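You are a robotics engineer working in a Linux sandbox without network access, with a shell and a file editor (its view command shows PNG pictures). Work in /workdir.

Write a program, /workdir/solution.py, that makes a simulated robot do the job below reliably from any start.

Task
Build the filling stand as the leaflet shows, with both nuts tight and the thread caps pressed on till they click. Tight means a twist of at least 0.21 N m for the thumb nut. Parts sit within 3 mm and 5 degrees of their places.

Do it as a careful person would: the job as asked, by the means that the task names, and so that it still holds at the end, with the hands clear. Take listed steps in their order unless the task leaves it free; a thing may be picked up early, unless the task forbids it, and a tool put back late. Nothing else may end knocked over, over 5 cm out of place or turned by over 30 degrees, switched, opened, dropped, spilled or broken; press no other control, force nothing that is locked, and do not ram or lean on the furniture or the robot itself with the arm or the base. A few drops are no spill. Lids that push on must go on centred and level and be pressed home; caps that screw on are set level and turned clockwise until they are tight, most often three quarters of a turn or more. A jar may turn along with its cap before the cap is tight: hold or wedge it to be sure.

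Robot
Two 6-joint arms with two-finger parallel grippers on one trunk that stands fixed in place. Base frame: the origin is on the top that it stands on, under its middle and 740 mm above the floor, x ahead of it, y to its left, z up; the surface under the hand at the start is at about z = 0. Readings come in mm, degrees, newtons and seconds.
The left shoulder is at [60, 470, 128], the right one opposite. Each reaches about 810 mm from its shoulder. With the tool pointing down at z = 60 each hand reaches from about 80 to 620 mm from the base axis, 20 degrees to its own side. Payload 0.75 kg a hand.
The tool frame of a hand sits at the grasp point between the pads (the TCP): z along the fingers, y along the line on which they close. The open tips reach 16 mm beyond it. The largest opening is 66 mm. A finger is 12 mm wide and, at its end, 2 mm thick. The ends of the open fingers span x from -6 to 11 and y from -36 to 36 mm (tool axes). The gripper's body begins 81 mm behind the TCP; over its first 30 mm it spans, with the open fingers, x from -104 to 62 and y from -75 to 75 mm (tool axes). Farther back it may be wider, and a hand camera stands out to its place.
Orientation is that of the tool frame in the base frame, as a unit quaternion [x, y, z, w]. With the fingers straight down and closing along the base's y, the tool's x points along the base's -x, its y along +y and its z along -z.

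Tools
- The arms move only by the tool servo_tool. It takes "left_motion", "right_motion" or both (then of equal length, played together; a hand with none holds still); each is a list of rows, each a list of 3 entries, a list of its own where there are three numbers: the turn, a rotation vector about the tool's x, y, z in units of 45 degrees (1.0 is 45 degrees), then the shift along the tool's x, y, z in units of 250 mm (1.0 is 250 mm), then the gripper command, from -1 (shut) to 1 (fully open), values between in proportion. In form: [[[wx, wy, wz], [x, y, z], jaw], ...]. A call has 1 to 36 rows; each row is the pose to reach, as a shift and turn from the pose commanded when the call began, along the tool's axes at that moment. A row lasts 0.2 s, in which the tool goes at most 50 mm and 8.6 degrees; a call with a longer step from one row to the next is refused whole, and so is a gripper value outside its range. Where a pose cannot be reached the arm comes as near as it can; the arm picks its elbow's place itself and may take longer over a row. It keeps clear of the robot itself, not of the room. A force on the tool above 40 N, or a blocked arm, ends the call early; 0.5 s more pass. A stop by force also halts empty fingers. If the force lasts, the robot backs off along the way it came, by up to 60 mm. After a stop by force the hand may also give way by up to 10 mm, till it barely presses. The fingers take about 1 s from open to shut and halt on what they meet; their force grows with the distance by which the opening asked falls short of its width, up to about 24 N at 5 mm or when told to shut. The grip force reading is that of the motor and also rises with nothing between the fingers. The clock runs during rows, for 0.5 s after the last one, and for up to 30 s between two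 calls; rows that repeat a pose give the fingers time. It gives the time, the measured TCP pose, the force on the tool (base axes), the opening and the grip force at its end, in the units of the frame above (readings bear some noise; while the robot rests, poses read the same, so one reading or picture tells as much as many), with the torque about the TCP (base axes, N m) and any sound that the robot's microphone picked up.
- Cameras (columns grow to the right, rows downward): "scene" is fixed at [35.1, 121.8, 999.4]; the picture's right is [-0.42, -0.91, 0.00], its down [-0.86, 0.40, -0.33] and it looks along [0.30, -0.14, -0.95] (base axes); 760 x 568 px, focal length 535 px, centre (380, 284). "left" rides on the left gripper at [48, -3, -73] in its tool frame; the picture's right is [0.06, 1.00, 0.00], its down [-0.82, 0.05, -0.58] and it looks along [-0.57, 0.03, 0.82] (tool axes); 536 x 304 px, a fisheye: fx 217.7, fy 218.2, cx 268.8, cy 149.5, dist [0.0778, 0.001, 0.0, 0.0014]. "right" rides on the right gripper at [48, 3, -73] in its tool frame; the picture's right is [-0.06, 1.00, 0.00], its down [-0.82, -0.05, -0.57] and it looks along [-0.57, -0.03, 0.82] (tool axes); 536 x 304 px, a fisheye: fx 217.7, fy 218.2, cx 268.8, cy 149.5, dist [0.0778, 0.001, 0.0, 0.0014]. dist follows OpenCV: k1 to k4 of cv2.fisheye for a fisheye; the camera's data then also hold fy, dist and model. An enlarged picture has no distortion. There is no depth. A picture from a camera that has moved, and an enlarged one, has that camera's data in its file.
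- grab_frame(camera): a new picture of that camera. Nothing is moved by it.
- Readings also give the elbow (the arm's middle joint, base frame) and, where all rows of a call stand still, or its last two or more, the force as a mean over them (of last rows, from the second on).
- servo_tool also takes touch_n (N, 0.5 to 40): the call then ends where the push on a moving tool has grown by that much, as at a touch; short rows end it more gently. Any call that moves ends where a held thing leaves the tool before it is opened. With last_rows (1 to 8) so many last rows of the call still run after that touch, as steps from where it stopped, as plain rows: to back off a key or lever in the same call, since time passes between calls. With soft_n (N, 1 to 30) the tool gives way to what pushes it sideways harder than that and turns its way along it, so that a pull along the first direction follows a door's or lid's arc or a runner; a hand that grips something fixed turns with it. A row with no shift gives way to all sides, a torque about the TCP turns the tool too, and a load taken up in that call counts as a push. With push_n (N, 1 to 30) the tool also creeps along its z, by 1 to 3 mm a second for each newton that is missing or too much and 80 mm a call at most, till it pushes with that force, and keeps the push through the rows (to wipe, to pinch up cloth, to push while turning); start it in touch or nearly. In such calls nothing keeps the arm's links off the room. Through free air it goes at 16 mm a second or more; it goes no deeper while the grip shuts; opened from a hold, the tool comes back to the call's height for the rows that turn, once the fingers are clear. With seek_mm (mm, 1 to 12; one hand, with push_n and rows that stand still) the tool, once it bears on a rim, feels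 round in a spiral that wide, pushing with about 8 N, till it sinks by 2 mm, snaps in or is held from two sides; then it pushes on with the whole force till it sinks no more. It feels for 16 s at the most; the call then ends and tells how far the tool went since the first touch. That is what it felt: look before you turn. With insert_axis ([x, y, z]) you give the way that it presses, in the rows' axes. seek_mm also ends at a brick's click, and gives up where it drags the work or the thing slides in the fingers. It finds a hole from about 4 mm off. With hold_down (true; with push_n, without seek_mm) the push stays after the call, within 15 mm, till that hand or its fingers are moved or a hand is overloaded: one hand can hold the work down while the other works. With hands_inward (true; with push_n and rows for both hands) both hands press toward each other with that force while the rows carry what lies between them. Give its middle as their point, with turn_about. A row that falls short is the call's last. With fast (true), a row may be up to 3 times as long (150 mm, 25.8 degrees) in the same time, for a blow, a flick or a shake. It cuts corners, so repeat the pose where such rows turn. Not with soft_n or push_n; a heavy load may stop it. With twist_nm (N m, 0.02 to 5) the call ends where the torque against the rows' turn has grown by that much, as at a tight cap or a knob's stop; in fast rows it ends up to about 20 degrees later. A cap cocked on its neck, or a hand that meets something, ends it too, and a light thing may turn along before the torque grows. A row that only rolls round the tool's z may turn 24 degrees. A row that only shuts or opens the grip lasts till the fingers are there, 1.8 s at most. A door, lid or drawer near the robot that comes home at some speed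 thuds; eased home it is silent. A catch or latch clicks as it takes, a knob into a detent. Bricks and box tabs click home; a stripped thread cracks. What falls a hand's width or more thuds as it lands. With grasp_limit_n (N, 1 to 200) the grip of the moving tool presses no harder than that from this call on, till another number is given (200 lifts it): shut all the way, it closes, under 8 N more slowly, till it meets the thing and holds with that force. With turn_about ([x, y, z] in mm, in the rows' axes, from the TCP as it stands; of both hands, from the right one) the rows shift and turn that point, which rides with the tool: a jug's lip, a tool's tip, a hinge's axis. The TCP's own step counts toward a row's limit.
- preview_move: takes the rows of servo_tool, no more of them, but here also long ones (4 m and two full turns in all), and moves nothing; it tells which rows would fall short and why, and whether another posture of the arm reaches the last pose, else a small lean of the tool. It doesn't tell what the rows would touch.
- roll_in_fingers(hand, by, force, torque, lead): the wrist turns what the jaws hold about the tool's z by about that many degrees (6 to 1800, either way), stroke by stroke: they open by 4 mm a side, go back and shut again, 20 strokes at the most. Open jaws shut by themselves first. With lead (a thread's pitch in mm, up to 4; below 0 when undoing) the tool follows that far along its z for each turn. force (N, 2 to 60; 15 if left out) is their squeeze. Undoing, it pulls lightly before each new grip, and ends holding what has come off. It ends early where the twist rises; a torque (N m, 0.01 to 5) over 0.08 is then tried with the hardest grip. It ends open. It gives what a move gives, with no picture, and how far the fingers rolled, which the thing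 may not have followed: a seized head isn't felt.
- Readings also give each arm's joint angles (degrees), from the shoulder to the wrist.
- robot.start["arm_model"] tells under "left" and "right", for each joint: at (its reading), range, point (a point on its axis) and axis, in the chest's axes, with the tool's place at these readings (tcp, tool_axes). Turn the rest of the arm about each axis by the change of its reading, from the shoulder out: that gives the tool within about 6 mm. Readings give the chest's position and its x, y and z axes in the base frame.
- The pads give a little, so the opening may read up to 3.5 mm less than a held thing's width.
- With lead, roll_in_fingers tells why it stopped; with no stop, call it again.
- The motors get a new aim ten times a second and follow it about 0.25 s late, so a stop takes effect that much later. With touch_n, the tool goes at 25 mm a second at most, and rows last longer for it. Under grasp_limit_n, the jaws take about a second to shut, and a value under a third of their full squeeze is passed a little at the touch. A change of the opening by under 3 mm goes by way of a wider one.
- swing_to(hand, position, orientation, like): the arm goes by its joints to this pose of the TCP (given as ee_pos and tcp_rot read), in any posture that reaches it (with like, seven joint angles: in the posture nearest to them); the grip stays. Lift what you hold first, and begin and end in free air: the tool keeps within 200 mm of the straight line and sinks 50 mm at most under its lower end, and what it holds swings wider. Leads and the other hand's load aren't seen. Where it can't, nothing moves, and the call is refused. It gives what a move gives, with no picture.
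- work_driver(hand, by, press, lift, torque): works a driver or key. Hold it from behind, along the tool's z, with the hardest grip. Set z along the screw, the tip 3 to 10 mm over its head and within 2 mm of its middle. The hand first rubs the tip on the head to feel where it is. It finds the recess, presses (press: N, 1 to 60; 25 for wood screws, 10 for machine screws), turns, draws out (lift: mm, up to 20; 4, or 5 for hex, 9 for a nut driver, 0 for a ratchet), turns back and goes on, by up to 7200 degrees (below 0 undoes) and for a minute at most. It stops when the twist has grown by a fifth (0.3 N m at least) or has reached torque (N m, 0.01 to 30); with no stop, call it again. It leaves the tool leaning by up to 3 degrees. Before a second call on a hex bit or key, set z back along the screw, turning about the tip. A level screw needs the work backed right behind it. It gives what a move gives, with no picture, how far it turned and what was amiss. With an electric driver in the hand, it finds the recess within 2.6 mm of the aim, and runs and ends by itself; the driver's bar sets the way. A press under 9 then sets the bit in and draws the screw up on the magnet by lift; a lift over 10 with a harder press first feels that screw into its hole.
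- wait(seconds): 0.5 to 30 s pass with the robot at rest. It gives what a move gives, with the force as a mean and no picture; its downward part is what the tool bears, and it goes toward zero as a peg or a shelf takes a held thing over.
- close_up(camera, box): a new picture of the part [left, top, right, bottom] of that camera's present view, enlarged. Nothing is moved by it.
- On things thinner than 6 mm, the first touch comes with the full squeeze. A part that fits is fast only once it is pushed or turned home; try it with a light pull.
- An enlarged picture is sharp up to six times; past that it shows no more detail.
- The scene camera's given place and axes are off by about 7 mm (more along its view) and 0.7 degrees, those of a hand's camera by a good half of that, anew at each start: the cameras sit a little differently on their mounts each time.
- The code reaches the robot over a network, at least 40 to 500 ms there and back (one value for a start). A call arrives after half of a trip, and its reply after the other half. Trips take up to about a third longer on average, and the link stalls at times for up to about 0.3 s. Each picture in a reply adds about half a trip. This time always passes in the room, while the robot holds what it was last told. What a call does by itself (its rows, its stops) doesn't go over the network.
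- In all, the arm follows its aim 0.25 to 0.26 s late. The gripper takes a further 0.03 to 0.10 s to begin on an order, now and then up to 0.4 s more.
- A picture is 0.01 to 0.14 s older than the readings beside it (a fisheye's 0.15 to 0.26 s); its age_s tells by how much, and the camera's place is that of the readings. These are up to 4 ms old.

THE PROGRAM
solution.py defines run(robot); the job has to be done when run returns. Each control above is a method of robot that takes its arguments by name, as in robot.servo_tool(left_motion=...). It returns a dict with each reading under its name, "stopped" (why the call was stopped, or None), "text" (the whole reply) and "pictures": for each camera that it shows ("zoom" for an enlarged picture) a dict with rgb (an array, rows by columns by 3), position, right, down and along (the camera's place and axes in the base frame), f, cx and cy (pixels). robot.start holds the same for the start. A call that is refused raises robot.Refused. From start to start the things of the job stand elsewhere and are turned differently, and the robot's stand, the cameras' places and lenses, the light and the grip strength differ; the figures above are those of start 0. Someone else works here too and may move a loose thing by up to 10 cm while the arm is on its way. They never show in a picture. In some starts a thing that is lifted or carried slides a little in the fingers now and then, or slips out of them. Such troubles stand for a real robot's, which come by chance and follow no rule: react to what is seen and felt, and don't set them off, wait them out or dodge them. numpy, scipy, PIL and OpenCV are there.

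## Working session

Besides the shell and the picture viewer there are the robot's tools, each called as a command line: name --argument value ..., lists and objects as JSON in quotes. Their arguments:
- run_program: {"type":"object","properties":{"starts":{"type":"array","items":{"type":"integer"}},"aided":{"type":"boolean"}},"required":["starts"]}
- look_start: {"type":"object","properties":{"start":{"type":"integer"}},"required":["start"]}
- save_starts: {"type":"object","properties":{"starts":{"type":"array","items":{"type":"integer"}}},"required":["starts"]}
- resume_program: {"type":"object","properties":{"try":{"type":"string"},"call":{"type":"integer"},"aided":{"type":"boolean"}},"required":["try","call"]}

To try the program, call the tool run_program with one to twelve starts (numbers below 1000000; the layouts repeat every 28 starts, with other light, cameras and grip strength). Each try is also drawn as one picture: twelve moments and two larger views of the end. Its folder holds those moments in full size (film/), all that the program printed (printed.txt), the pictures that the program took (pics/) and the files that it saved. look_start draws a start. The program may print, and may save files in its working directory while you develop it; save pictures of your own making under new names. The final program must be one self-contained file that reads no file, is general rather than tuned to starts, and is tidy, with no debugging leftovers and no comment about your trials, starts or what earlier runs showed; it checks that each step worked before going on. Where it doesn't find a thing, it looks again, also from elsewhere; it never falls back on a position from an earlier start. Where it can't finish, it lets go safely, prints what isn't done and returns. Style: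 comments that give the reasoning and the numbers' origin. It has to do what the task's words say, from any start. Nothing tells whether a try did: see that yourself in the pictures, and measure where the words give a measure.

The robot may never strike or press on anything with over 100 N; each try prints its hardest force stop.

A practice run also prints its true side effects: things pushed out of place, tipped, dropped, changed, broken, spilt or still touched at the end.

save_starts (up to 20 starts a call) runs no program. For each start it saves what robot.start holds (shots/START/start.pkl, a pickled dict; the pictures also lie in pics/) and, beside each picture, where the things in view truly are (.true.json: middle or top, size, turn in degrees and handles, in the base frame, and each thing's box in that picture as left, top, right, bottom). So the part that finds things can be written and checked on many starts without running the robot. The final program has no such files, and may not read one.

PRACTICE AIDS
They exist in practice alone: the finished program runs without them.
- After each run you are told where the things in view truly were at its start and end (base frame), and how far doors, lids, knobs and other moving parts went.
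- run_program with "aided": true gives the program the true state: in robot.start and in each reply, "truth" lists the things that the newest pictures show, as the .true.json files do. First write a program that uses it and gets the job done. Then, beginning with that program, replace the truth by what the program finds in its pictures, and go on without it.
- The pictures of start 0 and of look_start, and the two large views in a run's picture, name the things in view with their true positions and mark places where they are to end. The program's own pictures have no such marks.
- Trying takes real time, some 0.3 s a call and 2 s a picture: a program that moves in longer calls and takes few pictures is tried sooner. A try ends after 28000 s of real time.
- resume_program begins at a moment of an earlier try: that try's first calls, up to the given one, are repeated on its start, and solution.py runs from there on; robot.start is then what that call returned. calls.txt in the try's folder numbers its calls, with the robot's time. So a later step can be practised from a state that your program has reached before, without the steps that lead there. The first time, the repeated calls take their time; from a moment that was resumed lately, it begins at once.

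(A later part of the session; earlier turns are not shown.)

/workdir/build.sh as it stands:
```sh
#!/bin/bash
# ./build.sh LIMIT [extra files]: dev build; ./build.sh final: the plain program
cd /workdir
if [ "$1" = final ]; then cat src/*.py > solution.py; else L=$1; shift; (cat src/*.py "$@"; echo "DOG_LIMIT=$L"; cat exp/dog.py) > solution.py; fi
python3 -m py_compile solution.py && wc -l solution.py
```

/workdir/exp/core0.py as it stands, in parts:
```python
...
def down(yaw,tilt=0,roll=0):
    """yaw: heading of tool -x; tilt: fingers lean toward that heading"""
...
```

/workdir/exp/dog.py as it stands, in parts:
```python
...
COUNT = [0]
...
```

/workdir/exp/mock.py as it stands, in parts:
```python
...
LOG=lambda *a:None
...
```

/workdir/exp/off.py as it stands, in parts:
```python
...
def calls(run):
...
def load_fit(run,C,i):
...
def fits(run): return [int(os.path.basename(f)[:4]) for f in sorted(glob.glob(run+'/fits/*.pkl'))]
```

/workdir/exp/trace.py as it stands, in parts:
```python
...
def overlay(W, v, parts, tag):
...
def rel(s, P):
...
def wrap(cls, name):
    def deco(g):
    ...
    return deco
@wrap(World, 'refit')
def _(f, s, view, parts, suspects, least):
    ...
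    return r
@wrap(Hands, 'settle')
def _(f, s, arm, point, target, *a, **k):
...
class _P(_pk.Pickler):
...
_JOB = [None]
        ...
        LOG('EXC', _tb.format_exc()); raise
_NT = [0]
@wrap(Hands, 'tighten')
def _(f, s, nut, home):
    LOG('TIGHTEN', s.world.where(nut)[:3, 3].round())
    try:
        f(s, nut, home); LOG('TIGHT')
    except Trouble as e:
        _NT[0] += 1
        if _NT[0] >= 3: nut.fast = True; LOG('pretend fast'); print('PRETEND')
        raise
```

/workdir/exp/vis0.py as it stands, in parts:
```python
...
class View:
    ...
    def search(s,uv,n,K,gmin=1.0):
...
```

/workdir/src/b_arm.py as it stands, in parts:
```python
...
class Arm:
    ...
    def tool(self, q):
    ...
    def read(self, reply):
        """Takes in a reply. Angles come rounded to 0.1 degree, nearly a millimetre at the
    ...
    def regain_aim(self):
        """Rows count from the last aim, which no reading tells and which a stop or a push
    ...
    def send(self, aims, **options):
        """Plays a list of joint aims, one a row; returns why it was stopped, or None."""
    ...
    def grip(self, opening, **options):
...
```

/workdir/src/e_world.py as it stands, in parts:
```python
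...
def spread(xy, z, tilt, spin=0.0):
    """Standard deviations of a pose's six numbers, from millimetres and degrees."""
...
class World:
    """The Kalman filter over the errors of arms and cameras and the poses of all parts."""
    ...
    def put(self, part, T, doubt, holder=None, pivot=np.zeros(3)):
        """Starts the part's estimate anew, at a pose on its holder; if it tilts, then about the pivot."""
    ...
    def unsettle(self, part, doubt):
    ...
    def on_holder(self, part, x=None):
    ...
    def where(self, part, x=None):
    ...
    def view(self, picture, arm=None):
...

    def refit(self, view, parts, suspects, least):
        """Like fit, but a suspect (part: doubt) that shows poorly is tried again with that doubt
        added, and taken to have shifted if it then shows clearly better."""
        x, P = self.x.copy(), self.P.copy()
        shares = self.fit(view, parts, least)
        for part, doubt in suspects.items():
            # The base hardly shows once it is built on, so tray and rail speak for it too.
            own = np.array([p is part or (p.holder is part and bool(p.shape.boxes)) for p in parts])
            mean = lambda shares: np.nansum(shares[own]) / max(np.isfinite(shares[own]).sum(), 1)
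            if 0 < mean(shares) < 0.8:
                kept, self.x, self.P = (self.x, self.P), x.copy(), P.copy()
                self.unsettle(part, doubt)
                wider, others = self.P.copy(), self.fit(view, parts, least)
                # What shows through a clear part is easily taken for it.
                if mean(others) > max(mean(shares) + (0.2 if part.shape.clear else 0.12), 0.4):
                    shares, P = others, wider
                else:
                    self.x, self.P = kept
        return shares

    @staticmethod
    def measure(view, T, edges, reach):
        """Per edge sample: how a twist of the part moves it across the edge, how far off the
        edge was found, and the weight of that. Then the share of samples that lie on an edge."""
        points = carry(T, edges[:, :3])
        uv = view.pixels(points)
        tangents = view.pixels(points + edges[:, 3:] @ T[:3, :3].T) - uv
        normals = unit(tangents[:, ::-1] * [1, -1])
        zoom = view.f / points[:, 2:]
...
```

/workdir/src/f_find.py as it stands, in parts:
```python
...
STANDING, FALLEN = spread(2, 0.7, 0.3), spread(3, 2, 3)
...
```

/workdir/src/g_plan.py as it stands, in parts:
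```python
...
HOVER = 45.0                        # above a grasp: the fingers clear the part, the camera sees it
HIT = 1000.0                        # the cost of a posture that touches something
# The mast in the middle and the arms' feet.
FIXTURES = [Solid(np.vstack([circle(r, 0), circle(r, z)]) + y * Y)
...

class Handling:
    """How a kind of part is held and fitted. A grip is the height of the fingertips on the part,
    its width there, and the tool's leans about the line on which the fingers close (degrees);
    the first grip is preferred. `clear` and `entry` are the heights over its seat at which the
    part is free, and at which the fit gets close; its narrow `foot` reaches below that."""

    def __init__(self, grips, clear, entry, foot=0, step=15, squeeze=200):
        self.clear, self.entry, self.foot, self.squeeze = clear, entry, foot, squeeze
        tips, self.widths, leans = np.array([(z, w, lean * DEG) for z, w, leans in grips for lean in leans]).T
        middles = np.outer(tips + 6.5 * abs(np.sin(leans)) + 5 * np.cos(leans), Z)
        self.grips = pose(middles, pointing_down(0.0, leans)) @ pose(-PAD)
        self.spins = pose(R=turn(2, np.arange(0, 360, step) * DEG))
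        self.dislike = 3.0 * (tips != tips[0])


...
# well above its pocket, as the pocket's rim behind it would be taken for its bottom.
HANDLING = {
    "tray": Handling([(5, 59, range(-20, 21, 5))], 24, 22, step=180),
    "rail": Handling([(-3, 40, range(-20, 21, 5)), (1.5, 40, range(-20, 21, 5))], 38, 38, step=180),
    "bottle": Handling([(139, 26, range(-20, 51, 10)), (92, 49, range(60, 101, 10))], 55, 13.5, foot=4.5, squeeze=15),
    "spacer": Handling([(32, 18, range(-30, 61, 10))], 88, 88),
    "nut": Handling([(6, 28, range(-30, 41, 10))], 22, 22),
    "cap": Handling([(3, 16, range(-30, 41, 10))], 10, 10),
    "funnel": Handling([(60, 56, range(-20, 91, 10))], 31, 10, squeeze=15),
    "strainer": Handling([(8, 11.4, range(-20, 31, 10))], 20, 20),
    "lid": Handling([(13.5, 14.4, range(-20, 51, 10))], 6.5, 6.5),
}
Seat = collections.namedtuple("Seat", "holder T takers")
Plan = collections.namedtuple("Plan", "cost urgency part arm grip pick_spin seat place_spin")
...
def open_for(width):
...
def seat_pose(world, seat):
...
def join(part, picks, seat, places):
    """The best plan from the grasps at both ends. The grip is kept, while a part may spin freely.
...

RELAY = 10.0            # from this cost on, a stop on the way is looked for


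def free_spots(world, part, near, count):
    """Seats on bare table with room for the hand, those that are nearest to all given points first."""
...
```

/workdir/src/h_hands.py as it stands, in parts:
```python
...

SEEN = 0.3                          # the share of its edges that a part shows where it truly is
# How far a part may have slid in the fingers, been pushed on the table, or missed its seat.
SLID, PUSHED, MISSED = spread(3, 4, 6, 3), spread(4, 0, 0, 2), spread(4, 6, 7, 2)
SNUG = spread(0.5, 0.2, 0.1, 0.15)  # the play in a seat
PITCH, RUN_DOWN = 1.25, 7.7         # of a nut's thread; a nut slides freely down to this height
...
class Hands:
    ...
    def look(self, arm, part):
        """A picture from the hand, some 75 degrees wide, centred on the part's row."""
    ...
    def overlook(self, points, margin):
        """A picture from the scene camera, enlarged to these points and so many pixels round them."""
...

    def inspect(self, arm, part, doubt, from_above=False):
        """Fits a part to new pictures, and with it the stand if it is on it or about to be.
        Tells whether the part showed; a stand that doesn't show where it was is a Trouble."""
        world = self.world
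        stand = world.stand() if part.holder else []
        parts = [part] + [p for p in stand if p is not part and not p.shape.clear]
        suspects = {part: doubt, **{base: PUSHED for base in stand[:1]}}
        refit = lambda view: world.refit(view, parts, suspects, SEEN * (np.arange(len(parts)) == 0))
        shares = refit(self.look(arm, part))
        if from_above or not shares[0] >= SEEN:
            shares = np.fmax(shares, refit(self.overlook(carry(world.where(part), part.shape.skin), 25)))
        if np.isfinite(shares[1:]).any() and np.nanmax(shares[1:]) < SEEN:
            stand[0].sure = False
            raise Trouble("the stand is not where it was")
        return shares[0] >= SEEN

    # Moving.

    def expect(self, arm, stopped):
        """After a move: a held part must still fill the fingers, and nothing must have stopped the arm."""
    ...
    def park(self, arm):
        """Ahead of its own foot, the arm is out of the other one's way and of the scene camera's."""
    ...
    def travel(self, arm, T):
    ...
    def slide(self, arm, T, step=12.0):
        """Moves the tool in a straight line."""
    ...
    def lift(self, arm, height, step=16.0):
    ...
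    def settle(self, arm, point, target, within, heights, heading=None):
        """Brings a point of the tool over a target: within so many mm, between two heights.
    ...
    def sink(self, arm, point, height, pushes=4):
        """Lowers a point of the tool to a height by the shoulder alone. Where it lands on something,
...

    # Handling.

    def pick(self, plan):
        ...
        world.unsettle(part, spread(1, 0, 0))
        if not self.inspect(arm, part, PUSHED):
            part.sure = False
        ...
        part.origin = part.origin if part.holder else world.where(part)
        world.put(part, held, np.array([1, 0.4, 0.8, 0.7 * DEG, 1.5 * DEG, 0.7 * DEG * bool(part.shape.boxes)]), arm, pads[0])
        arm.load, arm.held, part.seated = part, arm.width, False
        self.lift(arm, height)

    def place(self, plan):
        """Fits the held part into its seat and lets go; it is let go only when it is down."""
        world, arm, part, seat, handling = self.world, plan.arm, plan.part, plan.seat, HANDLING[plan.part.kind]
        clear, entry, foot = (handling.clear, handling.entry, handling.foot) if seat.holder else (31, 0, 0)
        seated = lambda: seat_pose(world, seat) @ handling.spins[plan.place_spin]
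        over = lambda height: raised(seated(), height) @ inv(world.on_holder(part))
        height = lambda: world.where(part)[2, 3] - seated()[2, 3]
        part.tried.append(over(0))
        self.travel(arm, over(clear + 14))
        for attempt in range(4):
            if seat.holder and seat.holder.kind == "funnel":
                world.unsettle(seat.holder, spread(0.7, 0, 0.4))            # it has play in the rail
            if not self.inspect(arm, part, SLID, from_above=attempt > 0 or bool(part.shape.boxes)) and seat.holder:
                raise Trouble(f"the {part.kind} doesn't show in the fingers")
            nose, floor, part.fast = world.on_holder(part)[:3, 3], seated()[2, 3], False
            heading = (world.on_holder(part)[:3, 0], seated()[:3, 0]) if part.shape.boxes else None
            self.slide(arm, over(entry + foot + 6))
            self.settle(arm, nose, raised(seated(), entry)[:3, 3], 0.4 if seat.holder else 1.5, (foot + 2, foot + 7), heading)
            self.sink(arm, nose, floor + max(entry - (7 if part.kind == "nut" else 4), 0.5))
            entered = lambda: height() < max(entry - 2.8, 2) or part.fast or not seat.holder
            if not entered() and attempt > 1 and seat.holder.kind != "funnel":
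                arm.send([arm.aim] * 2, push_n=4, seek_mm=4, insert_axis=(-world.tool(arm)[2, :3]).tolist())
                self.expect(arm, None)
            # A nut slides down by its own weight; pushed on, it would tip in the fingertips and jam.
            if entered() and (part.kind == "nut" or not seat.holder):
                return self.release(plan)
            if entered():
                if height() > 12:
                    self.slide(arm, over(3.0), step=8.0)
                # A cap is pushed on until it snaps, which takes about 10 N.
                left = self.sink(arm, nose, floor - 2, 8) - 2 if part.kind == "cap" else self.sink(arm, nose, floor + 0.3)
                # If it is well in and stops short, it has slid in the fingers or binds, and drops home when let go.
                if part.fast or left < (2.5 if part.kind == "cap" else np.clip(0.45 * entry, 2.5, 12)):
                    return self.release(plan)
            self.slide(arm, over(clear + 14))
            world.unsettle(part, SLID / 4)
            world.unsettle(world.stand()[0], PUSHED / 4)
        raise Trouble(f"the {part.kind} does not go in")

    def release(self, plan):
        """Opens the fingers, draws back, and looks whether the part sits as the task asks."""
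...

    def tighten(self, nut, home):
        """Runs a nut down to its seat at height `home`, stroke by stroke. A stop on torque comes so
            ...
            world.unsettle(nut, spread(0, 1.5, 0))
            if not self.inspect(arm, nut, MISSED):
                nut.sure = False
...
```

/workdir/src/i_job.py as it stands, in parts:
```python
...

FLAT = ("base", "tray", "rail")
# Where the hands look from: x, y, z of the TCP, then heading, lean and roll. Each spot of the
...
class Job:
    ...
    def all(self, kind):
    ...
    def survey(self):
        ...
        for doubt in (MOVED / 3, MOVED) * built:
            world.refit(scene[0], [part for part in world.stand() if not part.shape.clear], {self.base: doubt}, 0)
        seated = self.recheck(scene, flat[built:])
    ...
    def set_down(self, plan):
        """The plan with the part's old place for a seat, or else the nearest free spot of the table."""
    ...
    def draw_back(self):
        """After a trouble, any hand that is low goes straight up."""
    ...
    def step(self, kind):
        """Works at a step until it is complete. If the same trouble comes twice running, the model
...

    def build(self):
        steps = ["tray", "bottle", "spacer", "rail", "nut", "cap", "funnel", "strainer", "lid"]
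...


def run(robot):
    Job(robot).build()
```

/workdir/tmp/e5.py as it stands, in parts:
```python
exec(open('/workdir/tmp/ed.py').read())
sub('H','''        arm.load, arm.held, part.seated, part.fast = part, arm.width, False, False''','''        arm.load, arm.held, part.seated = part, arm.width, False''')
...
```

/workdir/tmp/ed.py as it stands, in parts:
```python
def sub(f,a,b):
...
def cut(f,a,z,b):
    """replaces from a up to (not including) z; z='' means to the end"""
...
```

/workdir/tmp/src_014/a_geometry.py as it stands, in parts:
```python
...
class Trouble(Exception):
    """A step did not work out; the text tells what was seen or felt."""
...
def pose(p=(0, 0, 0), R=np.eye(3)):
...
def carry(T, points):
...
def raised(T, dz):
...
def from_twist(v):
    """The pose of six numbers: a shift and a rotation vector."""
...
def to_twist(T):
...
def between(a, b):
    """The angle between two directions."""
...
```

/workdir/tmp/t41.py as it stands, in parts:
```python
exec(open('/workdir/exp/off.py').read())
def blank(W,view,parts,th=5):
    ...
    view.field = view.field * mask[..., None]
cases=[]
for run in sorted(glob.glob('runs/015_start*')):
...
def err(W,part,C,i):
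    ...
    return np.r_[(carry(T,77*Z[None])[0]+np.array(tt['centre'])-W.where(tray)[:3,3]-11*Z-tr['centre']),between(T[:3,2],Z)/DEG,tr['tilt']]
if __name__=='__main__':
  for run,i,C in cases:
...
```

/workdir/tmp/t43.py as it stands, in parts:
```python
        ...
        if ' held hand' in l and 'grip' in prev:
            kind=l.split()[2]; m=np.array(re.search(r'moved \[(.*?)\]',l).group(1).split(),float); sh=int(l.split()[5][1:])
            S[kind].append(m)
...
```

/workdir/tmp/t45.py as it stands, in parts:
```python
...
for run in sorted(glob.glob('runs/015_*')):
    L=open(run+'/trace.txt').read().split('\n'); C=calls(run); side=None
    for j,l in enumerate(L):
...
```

```bash
cd /workdir; export OMP_NUM_THREADS=1; rm -rf tmp/src_015; cp -r src tmp/src_015; cat tmp/ed.py; cat > tmp/e1.py <<'EOF'
exec(open('/workdir/tmp/ed.py').read())
cut(E,'    def refit(self','    @staticmethod','''    def refit(self, view, parts, doubt, least):
        """Like fit, for a part and those on it. If it shows poorly it is tried again with the doubt
        added, and taken to have shifted if it then shows clearly better. Gives its share (0 if
        it is out of sight). The base hardly shows once built on, so tray and rail speak for it too."""
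        x, P, own = self.x, self.P, [part is parts[0] or bool(part.shape.boxes) for part in parts]

        def attempt(added):
            self.x, self.P = x.copy(), P.copy()
            self.unsettle(parts[0], added)
            shares = self.fit(view, parts)[own]
            return np.nansum(shares) / max(np.isfinite(shares).sum(), 1), (self.x, self.P)

        share, state = attempt(0)
        # What shows through a clear part is easily taken for it.
        to_beat = max(share + (0.15 if parts[0].shape.clear else 0.12), 0.4)
        for _ in range(2 if share < 0.55 else 1) if 0 < share < 0.8 else ():
            shifted = attempt(doubt)
            if shifted[0] > max(to_beat, share):
                share, state = shifted
        self.x, self.P = state if share >= least else (x, P)
        return share

''')
cut(H,'    def inspect(self','    # Moving.','''    def inspect(self, arm, part, doubt, from_above=False):
        """Fits a part to new pictures, after the stand if it is on it or about to be.
        Tells whether the part showed; a stand that doesn't show where it was is a Trouble."""
        world = self.world
        stand = [p for p in world.stand() if part.holder and p is not part and not p.shape.clear]
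        fit = lambda view: [world.refit(view, stand, PUSHED, SEEN) if stand else 0, world.refit(view, [part], doubt, SEEN)]
        shares = fit(self.look(arm, part))
        if from_above or shares[1] < SEEN or 0 < shares[0] < SEEN:
            shares = np.maximum(shares, fit(self.overlook(carry(world.where(part), part.shape.skin), 25)))
        if 0 < shares[0] < SEEN:
            stand[0].sure = False
            raise Trouble("the stand is not where it was")
        return shares[1] >= SEEN

''')
sub(I,'{self.base: doubt}, 0)','doubt, 0)')
EOF
python3 tmp/e1.py; cat > tmp/t48.py <<'EOF'
exec(open('/workdir/exp/off.py').read())
import re
src=open('tmp/t41.py').read(); exec(src[src.index('cases=[]'):src.index("if __name__")])
rng=np.random.default_rng(1)
for TILT in (1.5,0.6):
  out=collections.defaultdict(list)
  for run,i,C in cases:
    W,v,parts,sus,least=load_fit(run,C,i); part=parts[0]
    W.P[part.slots[4],part.slots[4]]=(TILT*DEG)**2
    W.refit(v,parts[1:],PUSHED,SEEN); x,P,T=W.x.copy(),W.P.copy(),part.T.copy()
    for name,tw in (('none',[0]*6),('z+6',[0,0,6,0,0,0]),('z-5',[0,0,-5,0,0,0]),('x3',[3,0,2,0,0,0]),('tilt5',[0,0,0,0,5*DEG,0]),('tilt-4',[0,0,0,0,-4*DEG,0])):
        if name!='none' and i==74: continue
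        W.x,W.P=x.copy(),P.copy(); part.T=T@pose(part.pivot)@from_twist(np.array(tw,float))@pose(-part.pivot)
        s=W.refit(v,[part],SLID,SEEN); e=err(W,part,C,i); ok=abs(e[2])<2.5 and e[3]<1.5 and norm(e[:2])<2.6
        out[name].append((ok,s))
        if name=='none' and not ok or i==74: print('   ',run[-7:],i,'%.2f'%s,e.round(1))
  print(TILT,{k:np.mean(x,0).round(2).tolist() for k,x in out.items()})
EOF
time python3 tmp/t48.py
```

```text
def sub(f,a,b):
    f={'B':'src/b_arm.py','C':'src/c_shapes.py','D':'src/d_view.py','E':'src/e_world.py','F':'src/f_find.py','G':'src/g_plan.py','H':'src/h_hands.py','I':'src/i_job.py','T':'exp/trace.py'}.get(f,f)
    s=open('/workdir/'+f).read(); assert s.count(a)==1,(f,s.count(a),a[:80]); open('/workdir/'+f,'w').write(s.replace(a,b))
def cut(f,a,z,b):
    """replaces from a up to (not including) z; z='' means to the end"""
    g={'B':'src/b_arm.py','C':'src/c_shapes.py','D':'src/d_view.py','E':'src/e_world.py','F':'src/f_find.py','G':'src/g_plan.py','H':'src/h_hands.py','I':'src/i_job.py','T':'exp/trace.py'}.get(f,f)
    s=open('/workdir/'+g).read(); assert s.count(a)==1,(f,s.count(a),a[:80]); i=s.index(a); j=s.index(z,i+1) if z else len(s); open('/workdir/'+g,'w').write(s[:i]+b+s[j:])Traceback (most recent call last):
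  File "/workdir/tmp/e1.py", line 2, in <module>
    cut(E,'    def refit(self','    @staticmethod','''    def refit(self, view, parts, doubt, least):
        ^
NameError: name 'E' is not defined
Traceback (most recent call last):
  File "/workdir/tmp/t48.py", line 10, in <module>
    W.refit(v,parts[1:],PUSHED,SEEN); x,P,T=W.x.copy(),W.P.copy(),part.T.copy()
    ~~~~~~~^^^^^^^^^^^^^^^^^^^^^^^^^
  File "/workdir/src/e_world.py", line 253, in refit
    for part, doubt in suspects.items():
                       ^^^^^^^^^^^^^^
AttributeError: 'numpy.ndarray' object has no attribute 'items'. Did you mean: 'item'?

real	0m5.917s
user	0m4.789s
sys	0m0.357s
```

```bash
cd /workdir; export OMP_NUM_THREADS=1; printf '\nB,C,D,E,F,G,H,I,T="BCDEFGHIT"\n' >> tmp/ed.py; python3 tmp/e1.py;  time python3 tmp/t48.py
```

```text
    _start2 121 0.61 [-0.5 -2.1  0.6  1.9  0. ]
    _start6 74 0.70 [ 0.3  0.9 -1.1  0.7  0. ]
    _start8 126 0.65 [-1.6 -0.3 -0.3  2.6  0. ]
1.5 {'none': [0.92, 0.65], 'z+6': [0.57, 0.61], 'z-5': [0.26, 0.62], 'x3': [0.91, 0.61], 'tilt5': [0.65, 0.63], 'tilt-4': [0.43, 0.63]}
    _start6 74 0.68 [ 0.5  0.6 -1.9  1.5  0. ]
0.6 {'none': [0.96, 0.65], 'z+6': [0.35, 0.6], 'z-5': [0.35, 0.63], 'x3': [0.96, 0.61], 'tilt5': [0.22, 0.6], 'tilt-4': [0.04, 0.62]}
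real	2m18.456s
user	1m58.077s
sys	0m2.417s
```

```bash
cd /workdir; export OMP_NUM_THREADS=1; cat > tmp/t49.py <<'EOF'
exec(open('/workdir/exp/off.py').read())
src=open('tmp/t41.py').read(); exec(src[src.index('cases=[]'):src.index("if __name__")])
for run,i,C in cases[::2]:
    W,v,parts,sus,least=load_fit(run,C,i); part=parts[0]
    W.P[part.slots[4],part.slots[4]]=(0.6*DEG)**2
    W.refit(v,parts[1:],PUSHED,SEEN); x,P,T=W.x.copy(),W.P.copy(),part.T.copy(); row=[]
    for name,tw in (('none',[0]*6),('z+6',[0,0,6,0,0,0]),('z-5',[0,0,-5,0,0,0])):
      for more in (0,SLID):
        W.x,W.P=x.copy(),P.copy(); part.T=T@pose(part.pivot)@from_twist(np.array(tw,float))@pose(-part.pivot); W.unsettle(part,more)
        s=W.fit(v,[part])[0]; e=err(W,part,C,i); row.append('%.2f z%4.1f t%.1f'%(s,e[2],e[3]))
    print(run[-7:],'%3d'%i,' | '.join(row))
EOF
time python3 tmp/t49.py
```

```text
_start0  73 0.64 z-0.2 t0.6 | 0.63 z-2.6 t2.4 | 0.53 z 6.9 t1.0 | 0.67 z-2.0 t1.1 | 0.67 z-2.8 t1.2 | 0.57 z-7.5 t3.1
_start0 129 0.65 z 0.2 t0.4 | 0.67 z-5.3 t2.5 | 0.52 z 6.9 t0.7 | 0.64 z-2.5 t1.8 | 0.65 z-2.4 t0.8 | 0.68 z-5.1 t2.2
_start1 110 0.66 z-0.7 t0.5 | 0.62 z-2.8 t1.8 | 0.51 z 6.4 t0.9 | 0.67 z-0.8 t3.0 | 0.63 z-3.0 t0.8 | 0.60 z-3.3 t1.9
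start15  91 0.73 z-1.1 t0.7 | 0.68 z-0.4 t0.8 | 0.68 z 0.5 t0.7 | 0.72 z-1.4 t0.7 | 0.71 z-1.7 t0.7 | 0.71 z-1.5 t0.7
start15 140 0.64 z-0.5 t0.6 | 0.64 z-0.6 t0.6 | 0.57 z 4.5 t1.0 | 0.57 z-0.9 t1.5 | 0.57 z-3.8 t0.6 | 0.54 z-3.2 t3.2
_start2 121 0.55 z 0.9 t1.5 | 0.59 z 1.5 t1.1 | 0.52 z 3.9 t1.2 | 0.56 z-1.1 t2.3 | 0.54 z-1.8 t0.9 | 0.49 z-3.7 t1.9
_start3  77 0.54 z 1.0 t0.8 | 0.57 z-2.2 t2.6 | 0.61 z 3.8 t1.6 | 0.55 z-1.8 t1.3 | 0.61 z-2.9 t0.6 | 0.56 z-2.3 t2.3
_start3 129 0.66 z 0.1 t0.3 | 0.62 z 0.0 t0.3 | 0.46 z 7.1 t0.7 | 0.62 z-1.8 t1.7 | 0.64 z-2.6 t0.8 | 0.65 z-0.3 t0.3
_start4 111 0.63 z-0.6 t0.7 | 0.66 z-1.8 t1.9 | 0.54 z 4.9 t0.8 | 0.62 z-1.5 t1.0 | 0.63 z-3.0 t1.2 | 0.62 z-1.8 t1.1
_start6  74 0.49 z 4.1 t0.3 | 0.66 z-0.4 t0.6 | 0.42 z12.8 t0.9 | 0.54 z-0.7 t0.8 | 0.65 z 0.5 t0.4 | 0.65 z-1.1 t0.8
_start6 331 0.65 z-0.5 t0.5 | 0.63 z-1.7 t0.8 | 0.57 z 2.4 t0.2 | 0.64 z-0.3 t0.3 | 0.68 z-3.2 t0.9 | 0.72 z-2.1 t0.8
_start8  99 0.75 z 0.7 t0.4 | 0.72 z-1.2 t1.4 | 0.50 z 4.6 t0.5 | 0.68 z-0.8 t1.2 | 0.69 z-1.5 t1.2 | 0.66 z-1.8 t2.5
real	0m25.471s
user	0m19.389s
sys	0m0.609s
```

```bash
cd /workdir; export OMP_NUM_THREADS=1; cat > tmp/t49.py <<'EOF'
exec(open('/workdir/exp/off.py').read())
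src=open('tmp/t41.py').read(); exec(src[src.index('cases=[]'):src.index("if __name__")])
for run,i,C in cases:
    W,v,parts,sus,least=load_fit(run,C,i); part=parts[0]
    W.P[part.slots[4],part.slots[4]]=(0.4*DEG)**2; W.P[part.slots[3],part.slots[3]]=(0.4*DEG)**2
    W.refit(v,parts[1:],PUSHED,SEEN); x,P,T=W.x.copy(),W.P.copy(),part.T.copy(); row=[]
    for name,tw in (('none',[0]*6),('z+6',[0,0,6,0,0,0])):
      for more in (0,spread(0,4,0)):
        W.x,W.P=x.copy(),P.copy(); part.T=T@pose(part.pivot)@from_twist(np.array(tw,float))@pose(-part.pivot); W.unsettle(part,more)
        s=W.fit(v,[part])[0]; e=err(W,part,C,i); row.append('%.2f z%4.1f xy%.1f t%.1f'%(s,e[2],norm(e[:2]),e[3]))
    print(run[-7:],'%3d'%i,' | '.join(row))
EOF
time python3 tmp/t49.py
```

```text
_start0  73 0.64 z-0.1 xy0.4 t0.6 | 0.66 z-0.5 xy0.3 t0.7 | 0.59 z 1.4 xy0.6 t0.4 | 0.64 z-0.1 xy0.4 t0.6
_start0 103 0.71 z-0.2 xy0.8 t0.5 | 0.70 z-0.2 xy0.8 t0.4 | 0.53 z 6.4 xy0.9 t0.8 | 0.68 z-0.0 xy0.9 t0.5
_start0 129 0.64 z 0.1 xy0.5 t0.4 | 0.65 z-0.8 xy0.3 t0.5 | 0.54 z 7.1 xy0.4 t0.6 | 0.64 z-0.6 xy0.4 t0.4
_start1  76 0.63 z-0.7 xy0.5 t0.6 | 0.65 z-1.4 xy0.8 t0.9 | 0.54 z 1.9 xy0.7 t0.4 | 0.62 z-0.9 xy0.5 t0.7
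_start1 110 0.65 z-0.7 xy0.7 t0.4 | 0.66 z-0.9 xy0.7 t0.4 | 0.49 z 6.5 xy0.8 t0.8 | 0.66 z-0.5 xy0.7 t0.4
_start1 139 0.70 z-0.1 xy0.5 t0.4 | 0.68 z-0.4 xy0.5 t0.4 | 0.54 z 5.0 xy0.7 t0.3 | 0.69 z-0.1 xy0.4 t0.4
start15  91 0.72 z-1.4 xy1.5 t0.7 | 0.71 z-1.5 xy1.5 t0.7 | 0.68 z 0.5 xy1.1 t0.7 | 0.71 z-1.4 xy1.5 t0.7
start15 115 0.60 z 1.0 xy1.5 t0.6 | 0.61 z 0.1 xy1.4 t0.7 | 0.48 z 5.5 xy1.6 t0.6 | 0.58 z 0.1 xy1.4 t0.6
start15 140 0.60 z-0.3 xy0.6 t0.5 | 0.61 z-0.3 xy0.6 t0.5 | 0.53 z 2.3 xy0.5 t0.2 | 0.66 z-0.2 xy0.6 t0.6
_start2  69 0.67 z-1.0 xy0.6 t0.4 | 0.66 z-1.2 xy0.5 t0.3 | 0.52 z 5.3 xy0.9 t0.2 | 0.67 z-1.1 xy0.6 t0.3
_start2 121 0.60 z 0.8 xy1.4 t0.5 | 0.58 z 1.3 xy1.5 t1.1 | 0.54 z 5.2 xy1.6 t0.5 | 0.62 z 1.0 xy1.4 t0.5
_start2 147 0.65 z-0.0 xy2.1 t0.7 | 0.66 z-0.3 xy2.1 t0.8 | 0.54 z 1.6 xy2.0 t0.4 | 0.64 z 0.2 xy2.1 t0.7
_start3  77 0.57 z 1.0 xy0.8 t0.8 | 0.55 z 1.3 xy0.8 t0.7 | 0.54 z 2.0 xy0.8 t0.6 | 0.59 z 0.8 xy0.8 t0.7
_start3 100 0.66 z-1.3 xy1.6 t0.5 | 0.56 z-3.4 xy2.5 t0.6 | 0.51 z 3.5 xy1.2 t0.5 | 0.64 z-1.8 xy1.8 t0.6
_start3 129 0.64 z 0.1 xy0.2 t0.3 | 0.65 z 0.0 xy0.2 t0.3 | 0.45 z 7.2 xy0.1 t0.6 | 0.66 z 0.3 xy0.2 t0.3
_start4  73 0.63 z 0.0 xy0.8 t0.2 | 0.61 z 0.6 xy0.8 t0.2 | 0.50 z 4.1 xy1.8 t0.3 | 0.62 z 0.7 xy0.8 t0.2
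_start4 111 0.65 z-0.4 xy0.7 t0.7 | 0.61 z-0.5 xy0.8 t0.6 | 0.54 z 5.0 xy1.0 t0.8 | 0.62 z-0.3 xy0.9 t0.6
_start4 134 0.67 z-1.3 xy0.6 t0.3 | 0.68 z-2.1 xy0.9 t0.4 | 0.56 z 6.3 xy0.6 t0.6 | 0.57 z-2.6 xy1.5 t0.8
_start6  74 0.50 z 5.4 xy0.9 t0.4 | 0.66 z-0.4 xy0.7 t0.5 | 0.41 z 9.6 xy0.3 t0.3 | 0.67 z 0.2 xy0.4 t0.4
_start6 300 0.67 z-1.0 xy0.5 t0.3 | 0.63 z-1.2 xy0.6 t0.3 | 0.52 z 2.1 xy0.5 t0.3 | 0.66 z-1.0 xy0.5 t0.3
_start6 331 0.67 z-0.5 xy0.5 t0.4 | 0.67 z-0.2 xy0.6 t0.4 | 0.51 z 4.0 xy0.9 t0.4 | 0.67 z-0.5 xy0.6 t0.4
_start8  75 0.67 z 0.5 xy0.7 t0.7 | 0.72 z-0.7 xy1.0 t0.8 | 0.57 z 7.5 xy1.0 t1.0 | 0.71 z-0.7 xy1.1 t0.8
_start8  99 0.76 z 0.7 xy0.7 t0.4 | 0.77 z 0.6 xy0.7 t0.4 | 0.66 z 2.3 xy1.1 t0.4 | 0.76 z 0.6 xy0.7 t0.4
_start8 126 0.64 z 0.2 xy0.5 t0.6 | 0.63 z-0.8 xy0.7 t0.7 | 0.53 z 5.1 xy0.3 t0.6 | 0.61 z-0.0 xy0.5 t0.5
real	0m29.145s
user	0m22.699s
sys	0m0.713s
```

```bash
cd /workdir; export OMP_NUM_THREADS=1; cat > tmp/e2.py <<'EOF'
exec(open('/workdir/tmp/ed.py').read())
sub(H,'''SNUG = spread(''','''# How a part lies in the fingers just after the grasp. Reflections in a clear part pass for its edges
# at any small tilt, so there the grasp is trusted, and the picture tells only how far it has slid down.
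GRASPED, GRASPED_CLEAR = np.array([1, 0.4, 0.8, 0.7 * DEG, 1.5 * DEG, 0.7 * DEG]), np.array([1, 0.4, 4, 0.4 * DEG, 0.4 * DEG, 0])
SNUG = spread(''')
sub(H,'''        Tells whether the part showed; a stand that doesn't show where it was is a Trouble."""''','''        Gives the share of the part that showed; a stand that doesn't show where it was is a Trouble."""''')
sub(H,'return shares[1] >= SEEN','return shares[1]')
sub(H,'if not self.inspect(arm, part, PUSHED):','if self.inspect(arm, part, PUSHED) < SEEN:')
sub(H,'if not self.inspect(arm, nut, MISSED):','if self.inspect(arm, nut, MISSED) < SEEN:')
sub(H,'''        world.put(part, held, np.array([1, 0.4, 0.8, 0.7 * DEG, 1.5 * DEG, 0.7 * DEG * bool(part.shape.boxes)]), arm, pads[0])
''','''        doubt = GRASPED_CLEAR if part.shape.clear else GRASPED * [1, 1, 1, 1, 1, bool(part.shape.boxes)]
        world.put(part, held, doubt, arm, pads[0])
''')
sub(H,'''    # Handling.
''','''    def press(self, arm, force, **options):
        """Has the robot push straight down for two seconds, however the tool leans."""
        arm.send([arm.aim] * 10, push_n=force, insert_axis=(-self.world.tool(arm)[2, :3]).tolist(), **options)
        self.expect(arm, None)

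    # Handling.
''')
cut(H,'    def place(self','    def tighten(','''    def place(self, plan):
        """Fits the held part into its seat and lets go; it is let go only when it is down.
        A clear part gets one go only, since a miss tilts it in the fingers, which no picture tells."""
        world, arm, part, seat, handling = self.world, plan.arm, plan.part, plan.seat, HANDLING[plan.part.kind]
        seated = lambda: seat_pose(world, seat) @ handling.spins[plan.place_spin]
        over = lambda height: raised(seated(), height) @ inv(world.on_holder(part))
        top = max(HOVER, handling.clear + 14) if not seat.holder else handling.clear + 14
        part.tried.append(over(0))
        self.travel(arm, over(top))
        for attempt in range(1 if part.shape.clear else 4):
            if seat.holder and seat.holder.kind == "funnel":
                world.unsettle(seat.holder, spread(0.7, 0, 0.4))            # it has play in the rail
            slid = spread(0, 4, 0) if part.shape.clear else SLID
            if self.inspect(arm, part, slid, from_above=attempt > 0 or bool(part.shape.boxes)) < SEEN and seat.holder:
                raise Trouble(f"the {part.kind} doesn't show in the fingers")
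            if self.insert(plan, seated(), over, feeling=attempt > 1):
                return self.release(plan)
            self.slide(arm, over(top))
            world.unsettle(part, SLID / 4 * (not part.shape.clear))
            world.unsettle(world.stand()[0], PUSHED / 4)
        raise Trouble(f"the {part.kind} does not go in")

    def insert(self, plan, seated, over, feeling):
        """One go at bringing the part down to the pose `seated`; tells whether it may be let go."""
        world, arm, part, holder, handling = self.world, plan.arm, plan.part, plan.seat.holder, HANDLING[plan.part.kind]
        entry, foot = (handling.entry, handling.foot) if holder else (0, 0)
        nose, floor, part.fast = world.on_holder(part)[:3, 3], seated[2, 3], False
        heading = (world.on_holder(part)[:3, 0], seated[:3, 0]) if part.shape.boxes else None
        height = lambda: world.where(part)[2, 3] - floor
        entered = lambda: height() < max(entry - 2.8, 2) or part.fast
        self.slide(arm, over(entry + foot + 6))
        self.settle(arm, nose, raised(seated, entry)[:3, 3], 0.4 if holder else 1.5, (foot + 2, foot + 7), heading)
        self.sink(arm, nose, floor + (handling.inside if holder else 0.5))
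        if not holder:
            return True
        # Feeling round would tilt a funnel, which is loose in the rail.
        if feeling and not entered() and holder.kind != "funnel":
            self.press(arm, 4, seek_mm=4)
        # A nut slides down by its own weight; pushed on, it would tip in the fingertips and jam.
        if part.kind == "nut" or not entered():
            return entered()
        if part.kind == "cap":
            for force in (10, 20):
                if not part.fast:
                    self.press(arm, force)
            return part.fast or height() < 2.5
        if height() > 12:
            self.slide(arm, over(3.0), step=8.0)
        elif handling.loose and height() < 7:
            self.settle(arm, nose, seated[:3, 3], 0.7, (0.1, 8))
        # If it is well in and stops short, it has slid in the fingers or binds, and drops home when let go.
        return self.sink(arm, nose, floor + 0.3) < np.clip(0.45 * entry, 2.5, 12) or part.shape.clear

    def release(self, plan):
        """Opens the fingers, draws back, and looks whether the part sits as the task asks."""
        world, arm, part, seat = self.world, plan.arm, plan.part, plan.seat
        arm.load, above = None, (inv(seat_pose(world, seat)) @ world.where(part))[2, 3]
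        doubt = spread(0.7, 0.5, 0.6, 0.3 * bool(part.shape.boxes)) if seat.holder else STANDING
        world.put(part, seat.T, doubt, seat.holder)
        part.sure = False
        self.expect(arm, arm.grip(open_for(HANDLING[part.kind].widths[plan.grip])))
        self.lift(arm, HOVER)
        shown = self.inspect(arm, part, MISSED, from_above=bool(part.shape.boxes))
        if shown < SEEN and above > 5:
            world.put(part, raised(seat.T, above), doubt, seat.holder)
            shown = self.inspect(arm, part, MISSED)
        part.sure, off = shown >= SEEN, inv(seat.T) @ world.on_holder(part)
        if not seat.holder or 0 < shown < ABSENT:
            return
        if part.kind == "nut":                   # anywhere on its stud will do, as turning takes it down
            part.seated = norm(off[:2, 3]) < 3
        else:
            # A clear part is placed less exactly by a picture; but if it isn't down, it is 13 mm up.
            near = norm(off[:3, 3]) < (7 if part.shape.clear else 3)
            part.seated = part.fast if part.kind == "cap" else near and between(off[:3, 2], Z) < 4 * DEG
            if part.seated and part.kind != "funnel":    # the seat holds it more exactly than the picture tells
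                world.put(part, seat.T, SNUG, seat.holder)

''')
sub(H,"top = max(HOVER, handling.clear + 14) if not seat.holder else handling.clear + 14","top = handling.clear + 14 if seat.holder else HOVER")
sub(H,'SEEN = 0.3                          # the share of its edges that a part shows where it truly is',
      'SEEN, ABSENT = 0.3, 0.2             # the share of its edges that a part shows where it is, and where it isn\'t')
cut(G,'class Handling:','        tips, self.widths','''class Handling:
    """How a kind of part is held and fitted. A grip is the height of the fingertips on the part,
    its width there, and the tool's leans about the line on which the fingers close (degrees);
    the first grip is preferred. Over its seat, the part is free at the height `clear`, the fit gets
    close at `entry`, and it is surely in at `inside`; a narrow `foot` reaches below the entry.
    A `loose` part has so much play in its seat that it has to be centred there."""

    def __init__(self, grips, clear, entry, inside, foot=0, step=15, squeeze=200, loose=False):
        self.clear, self.entry, self.inside, self.foot, self.squeeze, self.loose = clear, entry, inside, foot, squeeze, loose
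''')
cut(G,'HANDLING = {','Seat = ','''HANDLING = {
    "tray": Handling([(5, 59, range(-20, 21, 5))], 24, 22, 18, step=180),
    "rail": Handling([(-3, 40, range(-20, 21, 5)), (1.5, 40, range(-20, 21, 5))], 38, 38, 34, step=180),
    "bottle": Handling([(139, 26, range(-20, 51, 10)), (92, 49, range(60, 101, 10))], 55, 13.5, 5, foot=4.5, squeeze=15, loose=True),
    "spacer": Handling([(32, 18, range(-30, 61, 10))], 88, 88, 84),
    "nut": Handling([(6, 28, range(-30, 41, 10))], 22, 22, 15),
    "cap": Handling([(3, 16, range(-30, 41, 10))], 10, 10, 6),
    "funnel": Handling([(60, 56, range(-20, 91, 10))], 31, 10, 5, squeeze=15, loose=True),
    "strainer": Handling([(8, 11.4, range(-20, 31, 10))], 20, 20, 16),
    "lid": Handling([(13.5, 14.4, range(-20, 51, 10))], 6.5, 6.5, 2.5),
}
''')
sub(G,'''RELAY = 10.0            # from this cost on, a stop on the way is looked for


''','')
sub(G,'''# The mast in the middle''','''RELAY = 10.0                        # from this cost of a plan on, a stop on the way is looked for
# The mast in the middle''')
cut(T,"@wrap(World, 'refit')","@wrap(Hands, 'settle')",'''_LAST = ['']
@wrap(World, 'refit')
def _(f, s, view, parts, doubt, least):
    _os.makedirs('fits', exist_ok=True); stand = parts[0].kind == 'base'
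    if _JOB[0] and not _os.path.exists('fits/%04d.pkl' % COUNT[0]):
        with open('fits/%04d.pkl' % COUNT[0], 'wb') as o:
            keep = s.clutter, s.P, view.lab, view.field; s.clutter = view.lab = view.field = None; s.P = np.float32(s.P)
            try: _P(o).dump((s, view, parts, doubt, least))
            except Exception as e: LOG('no dump', repr(e))
            s.clutter, s.P, view.lab, view.field = keep
    before = s.on_holder(parts[0]); r = f(s, view, parts, doubt, least); moved = tw(inv(before) @ s.on_holder(parts[0])).round(1)
    if stand:
        _LAST[0] = 'stand%.0f %s' % (100 * r, moved[[0, 1, 5]] if norm(moved) > 1 else '')
        return r
    LOG('   fit', parts[0].kind, 'held' if isinstance(parts[0].holder, Arm) else 'seated' if parts[0].holder else 'loose', 'hand' if view.arm else 'scene',
        '%s%.0f' % (parts[0].kind[0], 100 * r), 'moved', moved, _LAST[0]); _LAST[0] = ''
    overlay(s, view, parts + [p for p in s.stand() if parts[0].holder and p is not parts[0]], parts[0].kind + ('' if view.arm else '_scene'))
    return r
@wrap(Hands, 'press')
def _(f, s, arm, force, **k):
    b = rel(s, s.plan); f(s, arm, force, **k); LOG('   press', force, k, b, '->', rel(s, s.plan))
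''')
cut(T,"_NT = [0]","",'''@wrap(Hands, 'tighten')
def _(f, s, nut, home):
    LOG('TIGHTEN', s.world.where(nut)[:3, 3].round()); f(s, nut, home); LOG('TIGHT')
@wrap(Arm, 'roll')
def _(f, s, to, *a, **k):
    q = s.q[5]; r = f(s, to, *a, **k)
    if k: LOG('   roll %.0f -> %.0f (%.0f) twist %.2f w %.1f elbow %.0f' % (q / DEG, s.q[5] / DEG, to / DEG, s.twist, s.width, s.q[2] / DEG))
    return r
@wrap(Hands, 'wrench')
def _(f, s, arm, last):
    T = []; send = arm.send
    def spy(*a, **k):
        r = send(*a, **k); T.append('%.2f' % arm.twist); return r
    arm.send = spy
    try: r = f(s, arm, last)
    finally: del arm.send
    LOG('   wrench', r, 'to %.0f w %.1f' % (arm.q[5] / DEG, arm.width), *T); return r
''')
s=open('/workdir/src/h_hands.py').read(); s=''.join(l for l in s.splitlines(True) if 'LOG(' not in l); open('/workdir/src/h_hands.py','w').write(s)
EOF
python3 tmp/e2.py; ./build.sh 4500 exp/trace.py; time python3 exp/mock.py runs/014_start2 0041_tray | tail -5
```

```text
1971 solution.py
cap: the cap does not go in
cap: the cap does not go in
cap: the cap does not go in
Not done: cap, funnel, strainer, lid
622 calls [None, None]
real	0m24.623s
user	0m22.847s
sys	0m0.393s
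```

```bash
cd /workdir; cat exp/mock.py
```

```text
# kinematic smoke test of the whole job from a surveyed state: RUN STATE
exec(open('/workdir/exp/off.py').read())
LOG=lambda *a:None
class Mock:
    class Refused(Exception): pass
    def __init__(s,st): s.start=st; s.n=0; s.turned=0
    def attach(s,J): s.J=J; s.st={a.side:dict(T=a.tool(a.aim),q=a.q,w=a.width) for a in J.arms}; s.tw=.05; s.heard=None
    def reply(s):
        r=dict(stopped=None,text='',heard=s.heard); s.n+=1
        for a in s.J.arms:
            d=s.st[a.side]; q=d['q'].copy(); T=a.tool(q); q[[0,3,5]]*=-a.out
            r.update({a.side+'_joint angles':np.insert(q/DEG,2,0),a.side+'_ee_pos':T[:3,3],a.side+'_tcp_rot':Rotation.from_matrix(T[:3,:3]).as_quat(),a.side+'_gripper_width':d['w'],a.side+'_wrist_torque':-s.tw*T[:3,2]})
        return r
    def swing_to(s,hand,position,orientation,like): s.st[hand]['T']=pose(position,Rotation.from_quat(orientation).as_matrix()); return s.reply()
    def servo_tool(s,**k):
        a=[a for a in s.J.arms if a.side+'_motion' in k][0]; d=s.st[a.side]; rows=k[a.side+'_motion']; assert 0<len(rows)<=36; json.dumps(k)
        Ts=[d['T']]+[d['T']@from_twist(np.r_[np.array(x[1])*250,np.array(x[0])*45*DEG]) for x in rows]
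        for A,B in zip(Ts,Ts[1:]):
            t=to_twist(inv(A)@B)
            if norm(t[:3])>50 or norm(t[3:])>(24 if norm(t[3:5])<.2*DEG else 8.6)*DEG: print('   long row',t[:3].round(),(t[3:]/DEG).round(1)); raise s.Refused('long row')
        d['T']=Ts[-1]; aim=a.solve(Ts[-1]); q5=d['q'][5]; d['q']=aim-a.trail[:,2]*a.lever(aim-a.trail[:,2]*a.lever(aim)); w=(rows[-1][2]+1)*33
        d['w']=w if w>1 else HANDLING['nut'].widths[0] if s.nut else HANDLING[s.J.plan.part.kind].widths[s.J.plan.grip]
        s.heard='snap' if a.load and a.load.kind=='cap' and a.load.holder is a and s.J.world.where(a.load)[2,3]<s.J.world.where(s.J.base)[2,3]+211 else None; s.tw=.05
        if s.nut and w<1:
            s.nut.T[2,3]-=(d['q'][5]-q5)*PITCH/2/np.pi; s.tw=.05+max(NUT_HOME-s.nut.T[2,3],0)/PITCH*360*.018; s.log.append(round(s.tw,2))
        return s.reply()
    nut=None
run,state=sys.argv[1:3]; C=calls(run); M=Mock(C[0][2]); J=load_job(f'{run}/states/{state}.pkl',M); M.attach(J)
for p in J.world.parts: p.tried=[]; p.origin=None
FAIL=os.environ.get('FAIL')
Hands.inspect=lambda s,arm,part,*a,**k: not(part.kind==FAIL and part.holder is arm)
def _sv(s):
    for p in s.world.parts: p.sure=True
Job.survey=_sv
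_t=Hands.tighten
def tg(s,nut,home):
    M.nut=nut; M.log=[]; n=M.n
    try: _t(s,nut,home)
    finally: M.nut=None; print('tighten',M.n-n,M.log[-8:])
Hands.tighten=tg
if len(sys.argv)>3: exec(sys.argv[3])
J.build(); print(M.n,'calls',[a.load for a in J.arms])
```

```bash
cd /workdir; export OMP_NUM_THREADS=1; cat > tmp/e3.py <<'EOF'
exec(open('/workdir/tmp/ed.py').read())
cut(I,'    def build(self):','def run(','''    def lids_are_on(self):
        """A last look from above, since a hand may have knocked one lid while it set the next."""
        with contextlib.suppress(Trouble):
            for arm in self.arms:
                self.hands.park(arm)
            for lid in self.all("lid"):
                view = self.hands.overlook(carry(self.world.where(lid), lid.shape.skin), 25)
                lid.sure = self.world.refit(view, [lid], MISSED / 4, SEEN) >= SEEN
        return self.step("lid")

    def build(self):
        for arm in self.arms:
            arm.regain_aim()
        self.draw_back()
        undone = list(itertools.dropwhile(self.step, STEPS))
        if not undone and not self.lids_are_on():
            undone = ["lid"]
        for arm in self.arms:
            with contextlib.suppress(Trouble):
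                if arm.load:
                    self.hands.place(self.set_down(self.plan))
                self.hands.park(arm)
        print("Not done: " + ", ".join(undone) if undone else "The filling stand is built.")


''')
sub(I,'FLAT = (','''STEPS = ("tray", "bottle", "spacer", "rail", "nut", "cap", "funnel", "strainer", "lid")      # as on the leaflet
FLAT = (''')
sub('exp/mock.py',"d['T']=Ts[-1]; aim=","Ts[-1]=raised(Ts[-1],-6.5*('push_n' in k)); d['T']=Ts[-1]; aim=")
sub('exp/mock.py',"FAIL=os.environ","Hands.overlook=lambda *a:None; World.refit=lambda *a:1\nFAIL=os.environ")
EOF
python3 tmp/e3.py; ./build.sh 4500 exp/trace.py; time python3 exp/mock.py runs/014_start2 0041_tray | tail -5; FAIL=bottle python3 exp/mock.py runs/014_start2 0041_tray | tail -3
```

```text
1982 solution.py
tighten 98 [0.05, 0.05, 0.05, np.float64(0.05), np.float64(0.29), np.float64(0.35), np.float64(0.39), np.float64(0.42)]
tighten 95 [0.05, 0.05, 0.05, np.float64(0.05), np.float64(0.29), np.float64(0.35), np.float64(0.39), np.float64(0.42)]
The filling stand is built.
564 calls [None, None]
bottle: the bottle doesn't show in the fingers
Not done: bottle, spacer, rail, nut, cap, funnel, strainer, lid
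67 calls [None, None]
real	0m39.872s
user	0m32.298s
sys	0m0.484s
```

```bash
cd /workdir; export OMP_NUM_THREADS=1; cat > tmp/t50.py <<'EOF'
exec(open('/workdir/exp/off.py').read())
import re
D=[];t0=time.time()
for run in sys.argv[1:]:
    C=calls(run); old={int(l.split()[0]):l for l in open(run+'/trace.txt') if '   fit ' in l}
    for i in fits(run):
        W,v,parts,sus,least=load_fit(run,C,i); part=parts[0]
        if part.kind in('base','bottle'): continue
        b=W.on_holder(part); s0=W.refit(v,parts[1:],PUSHED,SEEN) if parts[1:] else 0; s=W.refit(v,[part],sus[part],SEEN)
        m=to_twist(inv(b)@W.on_holder(part))/np.repeat([1,DEG],3); mo=np.array(re.search(r'moved \[(.*?)\]',old[i]).group(1).split(),float); so=old[i].split()[5][1:]; so=int(so) if so.isdigit() else 0
        D.append([100*s-so,norm((m-mo)[:3])])
        if norm((m-mo)[:3])>1.2 or abs(m-mo)[3:].max()>2 or 100*s<so-12 or 0<s0<.5: print(run[-2:],i,*old[i].split()[2:5],so,mo,'new %.0f %.0f'%(100*s,100*s0),m.round(1))
print(len(D),np.mean(D,0),time.time()-t0)
EOF
python3 tmp/t50.py runs/015_start4 runs/015_start3
```

```text
t4 325 nut held scene 92 [-0. -0.  0.  0. -0. -0.] new 0 100 [-0. -0.  0.  0. -0. -0.]
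t4 347 nut held scene 100 [-0. -0.  0.  0. -0.  0.] new 0 100 [-0. -0.  0.  0. -0.  0.]
t4 636 cap held hand 16 [0. 0. 0. 0. 0. 0.] new 83 88 [-2.2  0.   0.2 -0.1  0.5  0. ]
t4 719 funnel held hand 71 [-3.2  0.9 -1.8  0.4  1.6 -0. ] new 75 88 [-1.8  0.9 -2.6  0.4  0.2  0. ]
t4 739 funnel held hand 73 [-0.2 -0.1 -0.2 -0.1  0.2 -0. ] new 75 88 [ 1.5  0.  -0.8 -0.  -1.4  0. ]
t4 881 strainer seated hand 69 [ 0.1  0.3  0.   0.2 -0.1  0. ] new 95 88 [-1.4  0.4  0.2 -0.1 -0.1  0. ]
t3 259 nut held scene 77 [ 0.  0. -0.  0.  0. -0.] new 0 77 [ 0.  0. -0.  0.  0. -0.]
t3 272 nut held scene 79 [ 0.  0. -0. -0.  0. -0.] new 0 79 [ 0.  0. -0. -0.  0. -0.]
t3 670 cap held scene 83 [ 0.  0. -0.  0. -0. -0.] new 0 83 [ 0.  0. -0.  0. -0. -0.]
t3 686 cap held scene 84 [ 0.  0. -0. -0.  0. -0.] new 0 84 [ 0.  0. -0. -0.  0. -0.]
t3 818 funnel held hand 86 [ 0.9 -0.   0.6 -0.1 -1.9 -0. ] new 82 77 [-0.6 -0.1  0.6 -0.2 -0.5  0. ]
t3 837 funnel held hand 82 [-1.1  0.2  1.  -0.  -0.3  0. ] new 91 81 [ 0.3 -0.2  0.6 -0.4 -1.6 -0. ]
t3 907 strainer held hand 69 [-2.3 -0.1 -0.1 -0.1  2.7 -0. ] new 92 77 [-1.2  0.2  0.   0.1 -0.7  0. ]
t3 926 strainer seated hand 61 [-1.8  0.5 -3.2 -0.   7.1 -0. ] new 63 73 [0.6 0.7 0.  0.1 0.3 0. ]
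t3 928 strainer seated hand 58 [-0.9  2.  -0.3 -0.2  0.4  0. ] new 81 77 [-4.1  2.2  0.5  0.6  0.8  0. ]
178 [-1.69  0.2 ] 92.98876142501831
```

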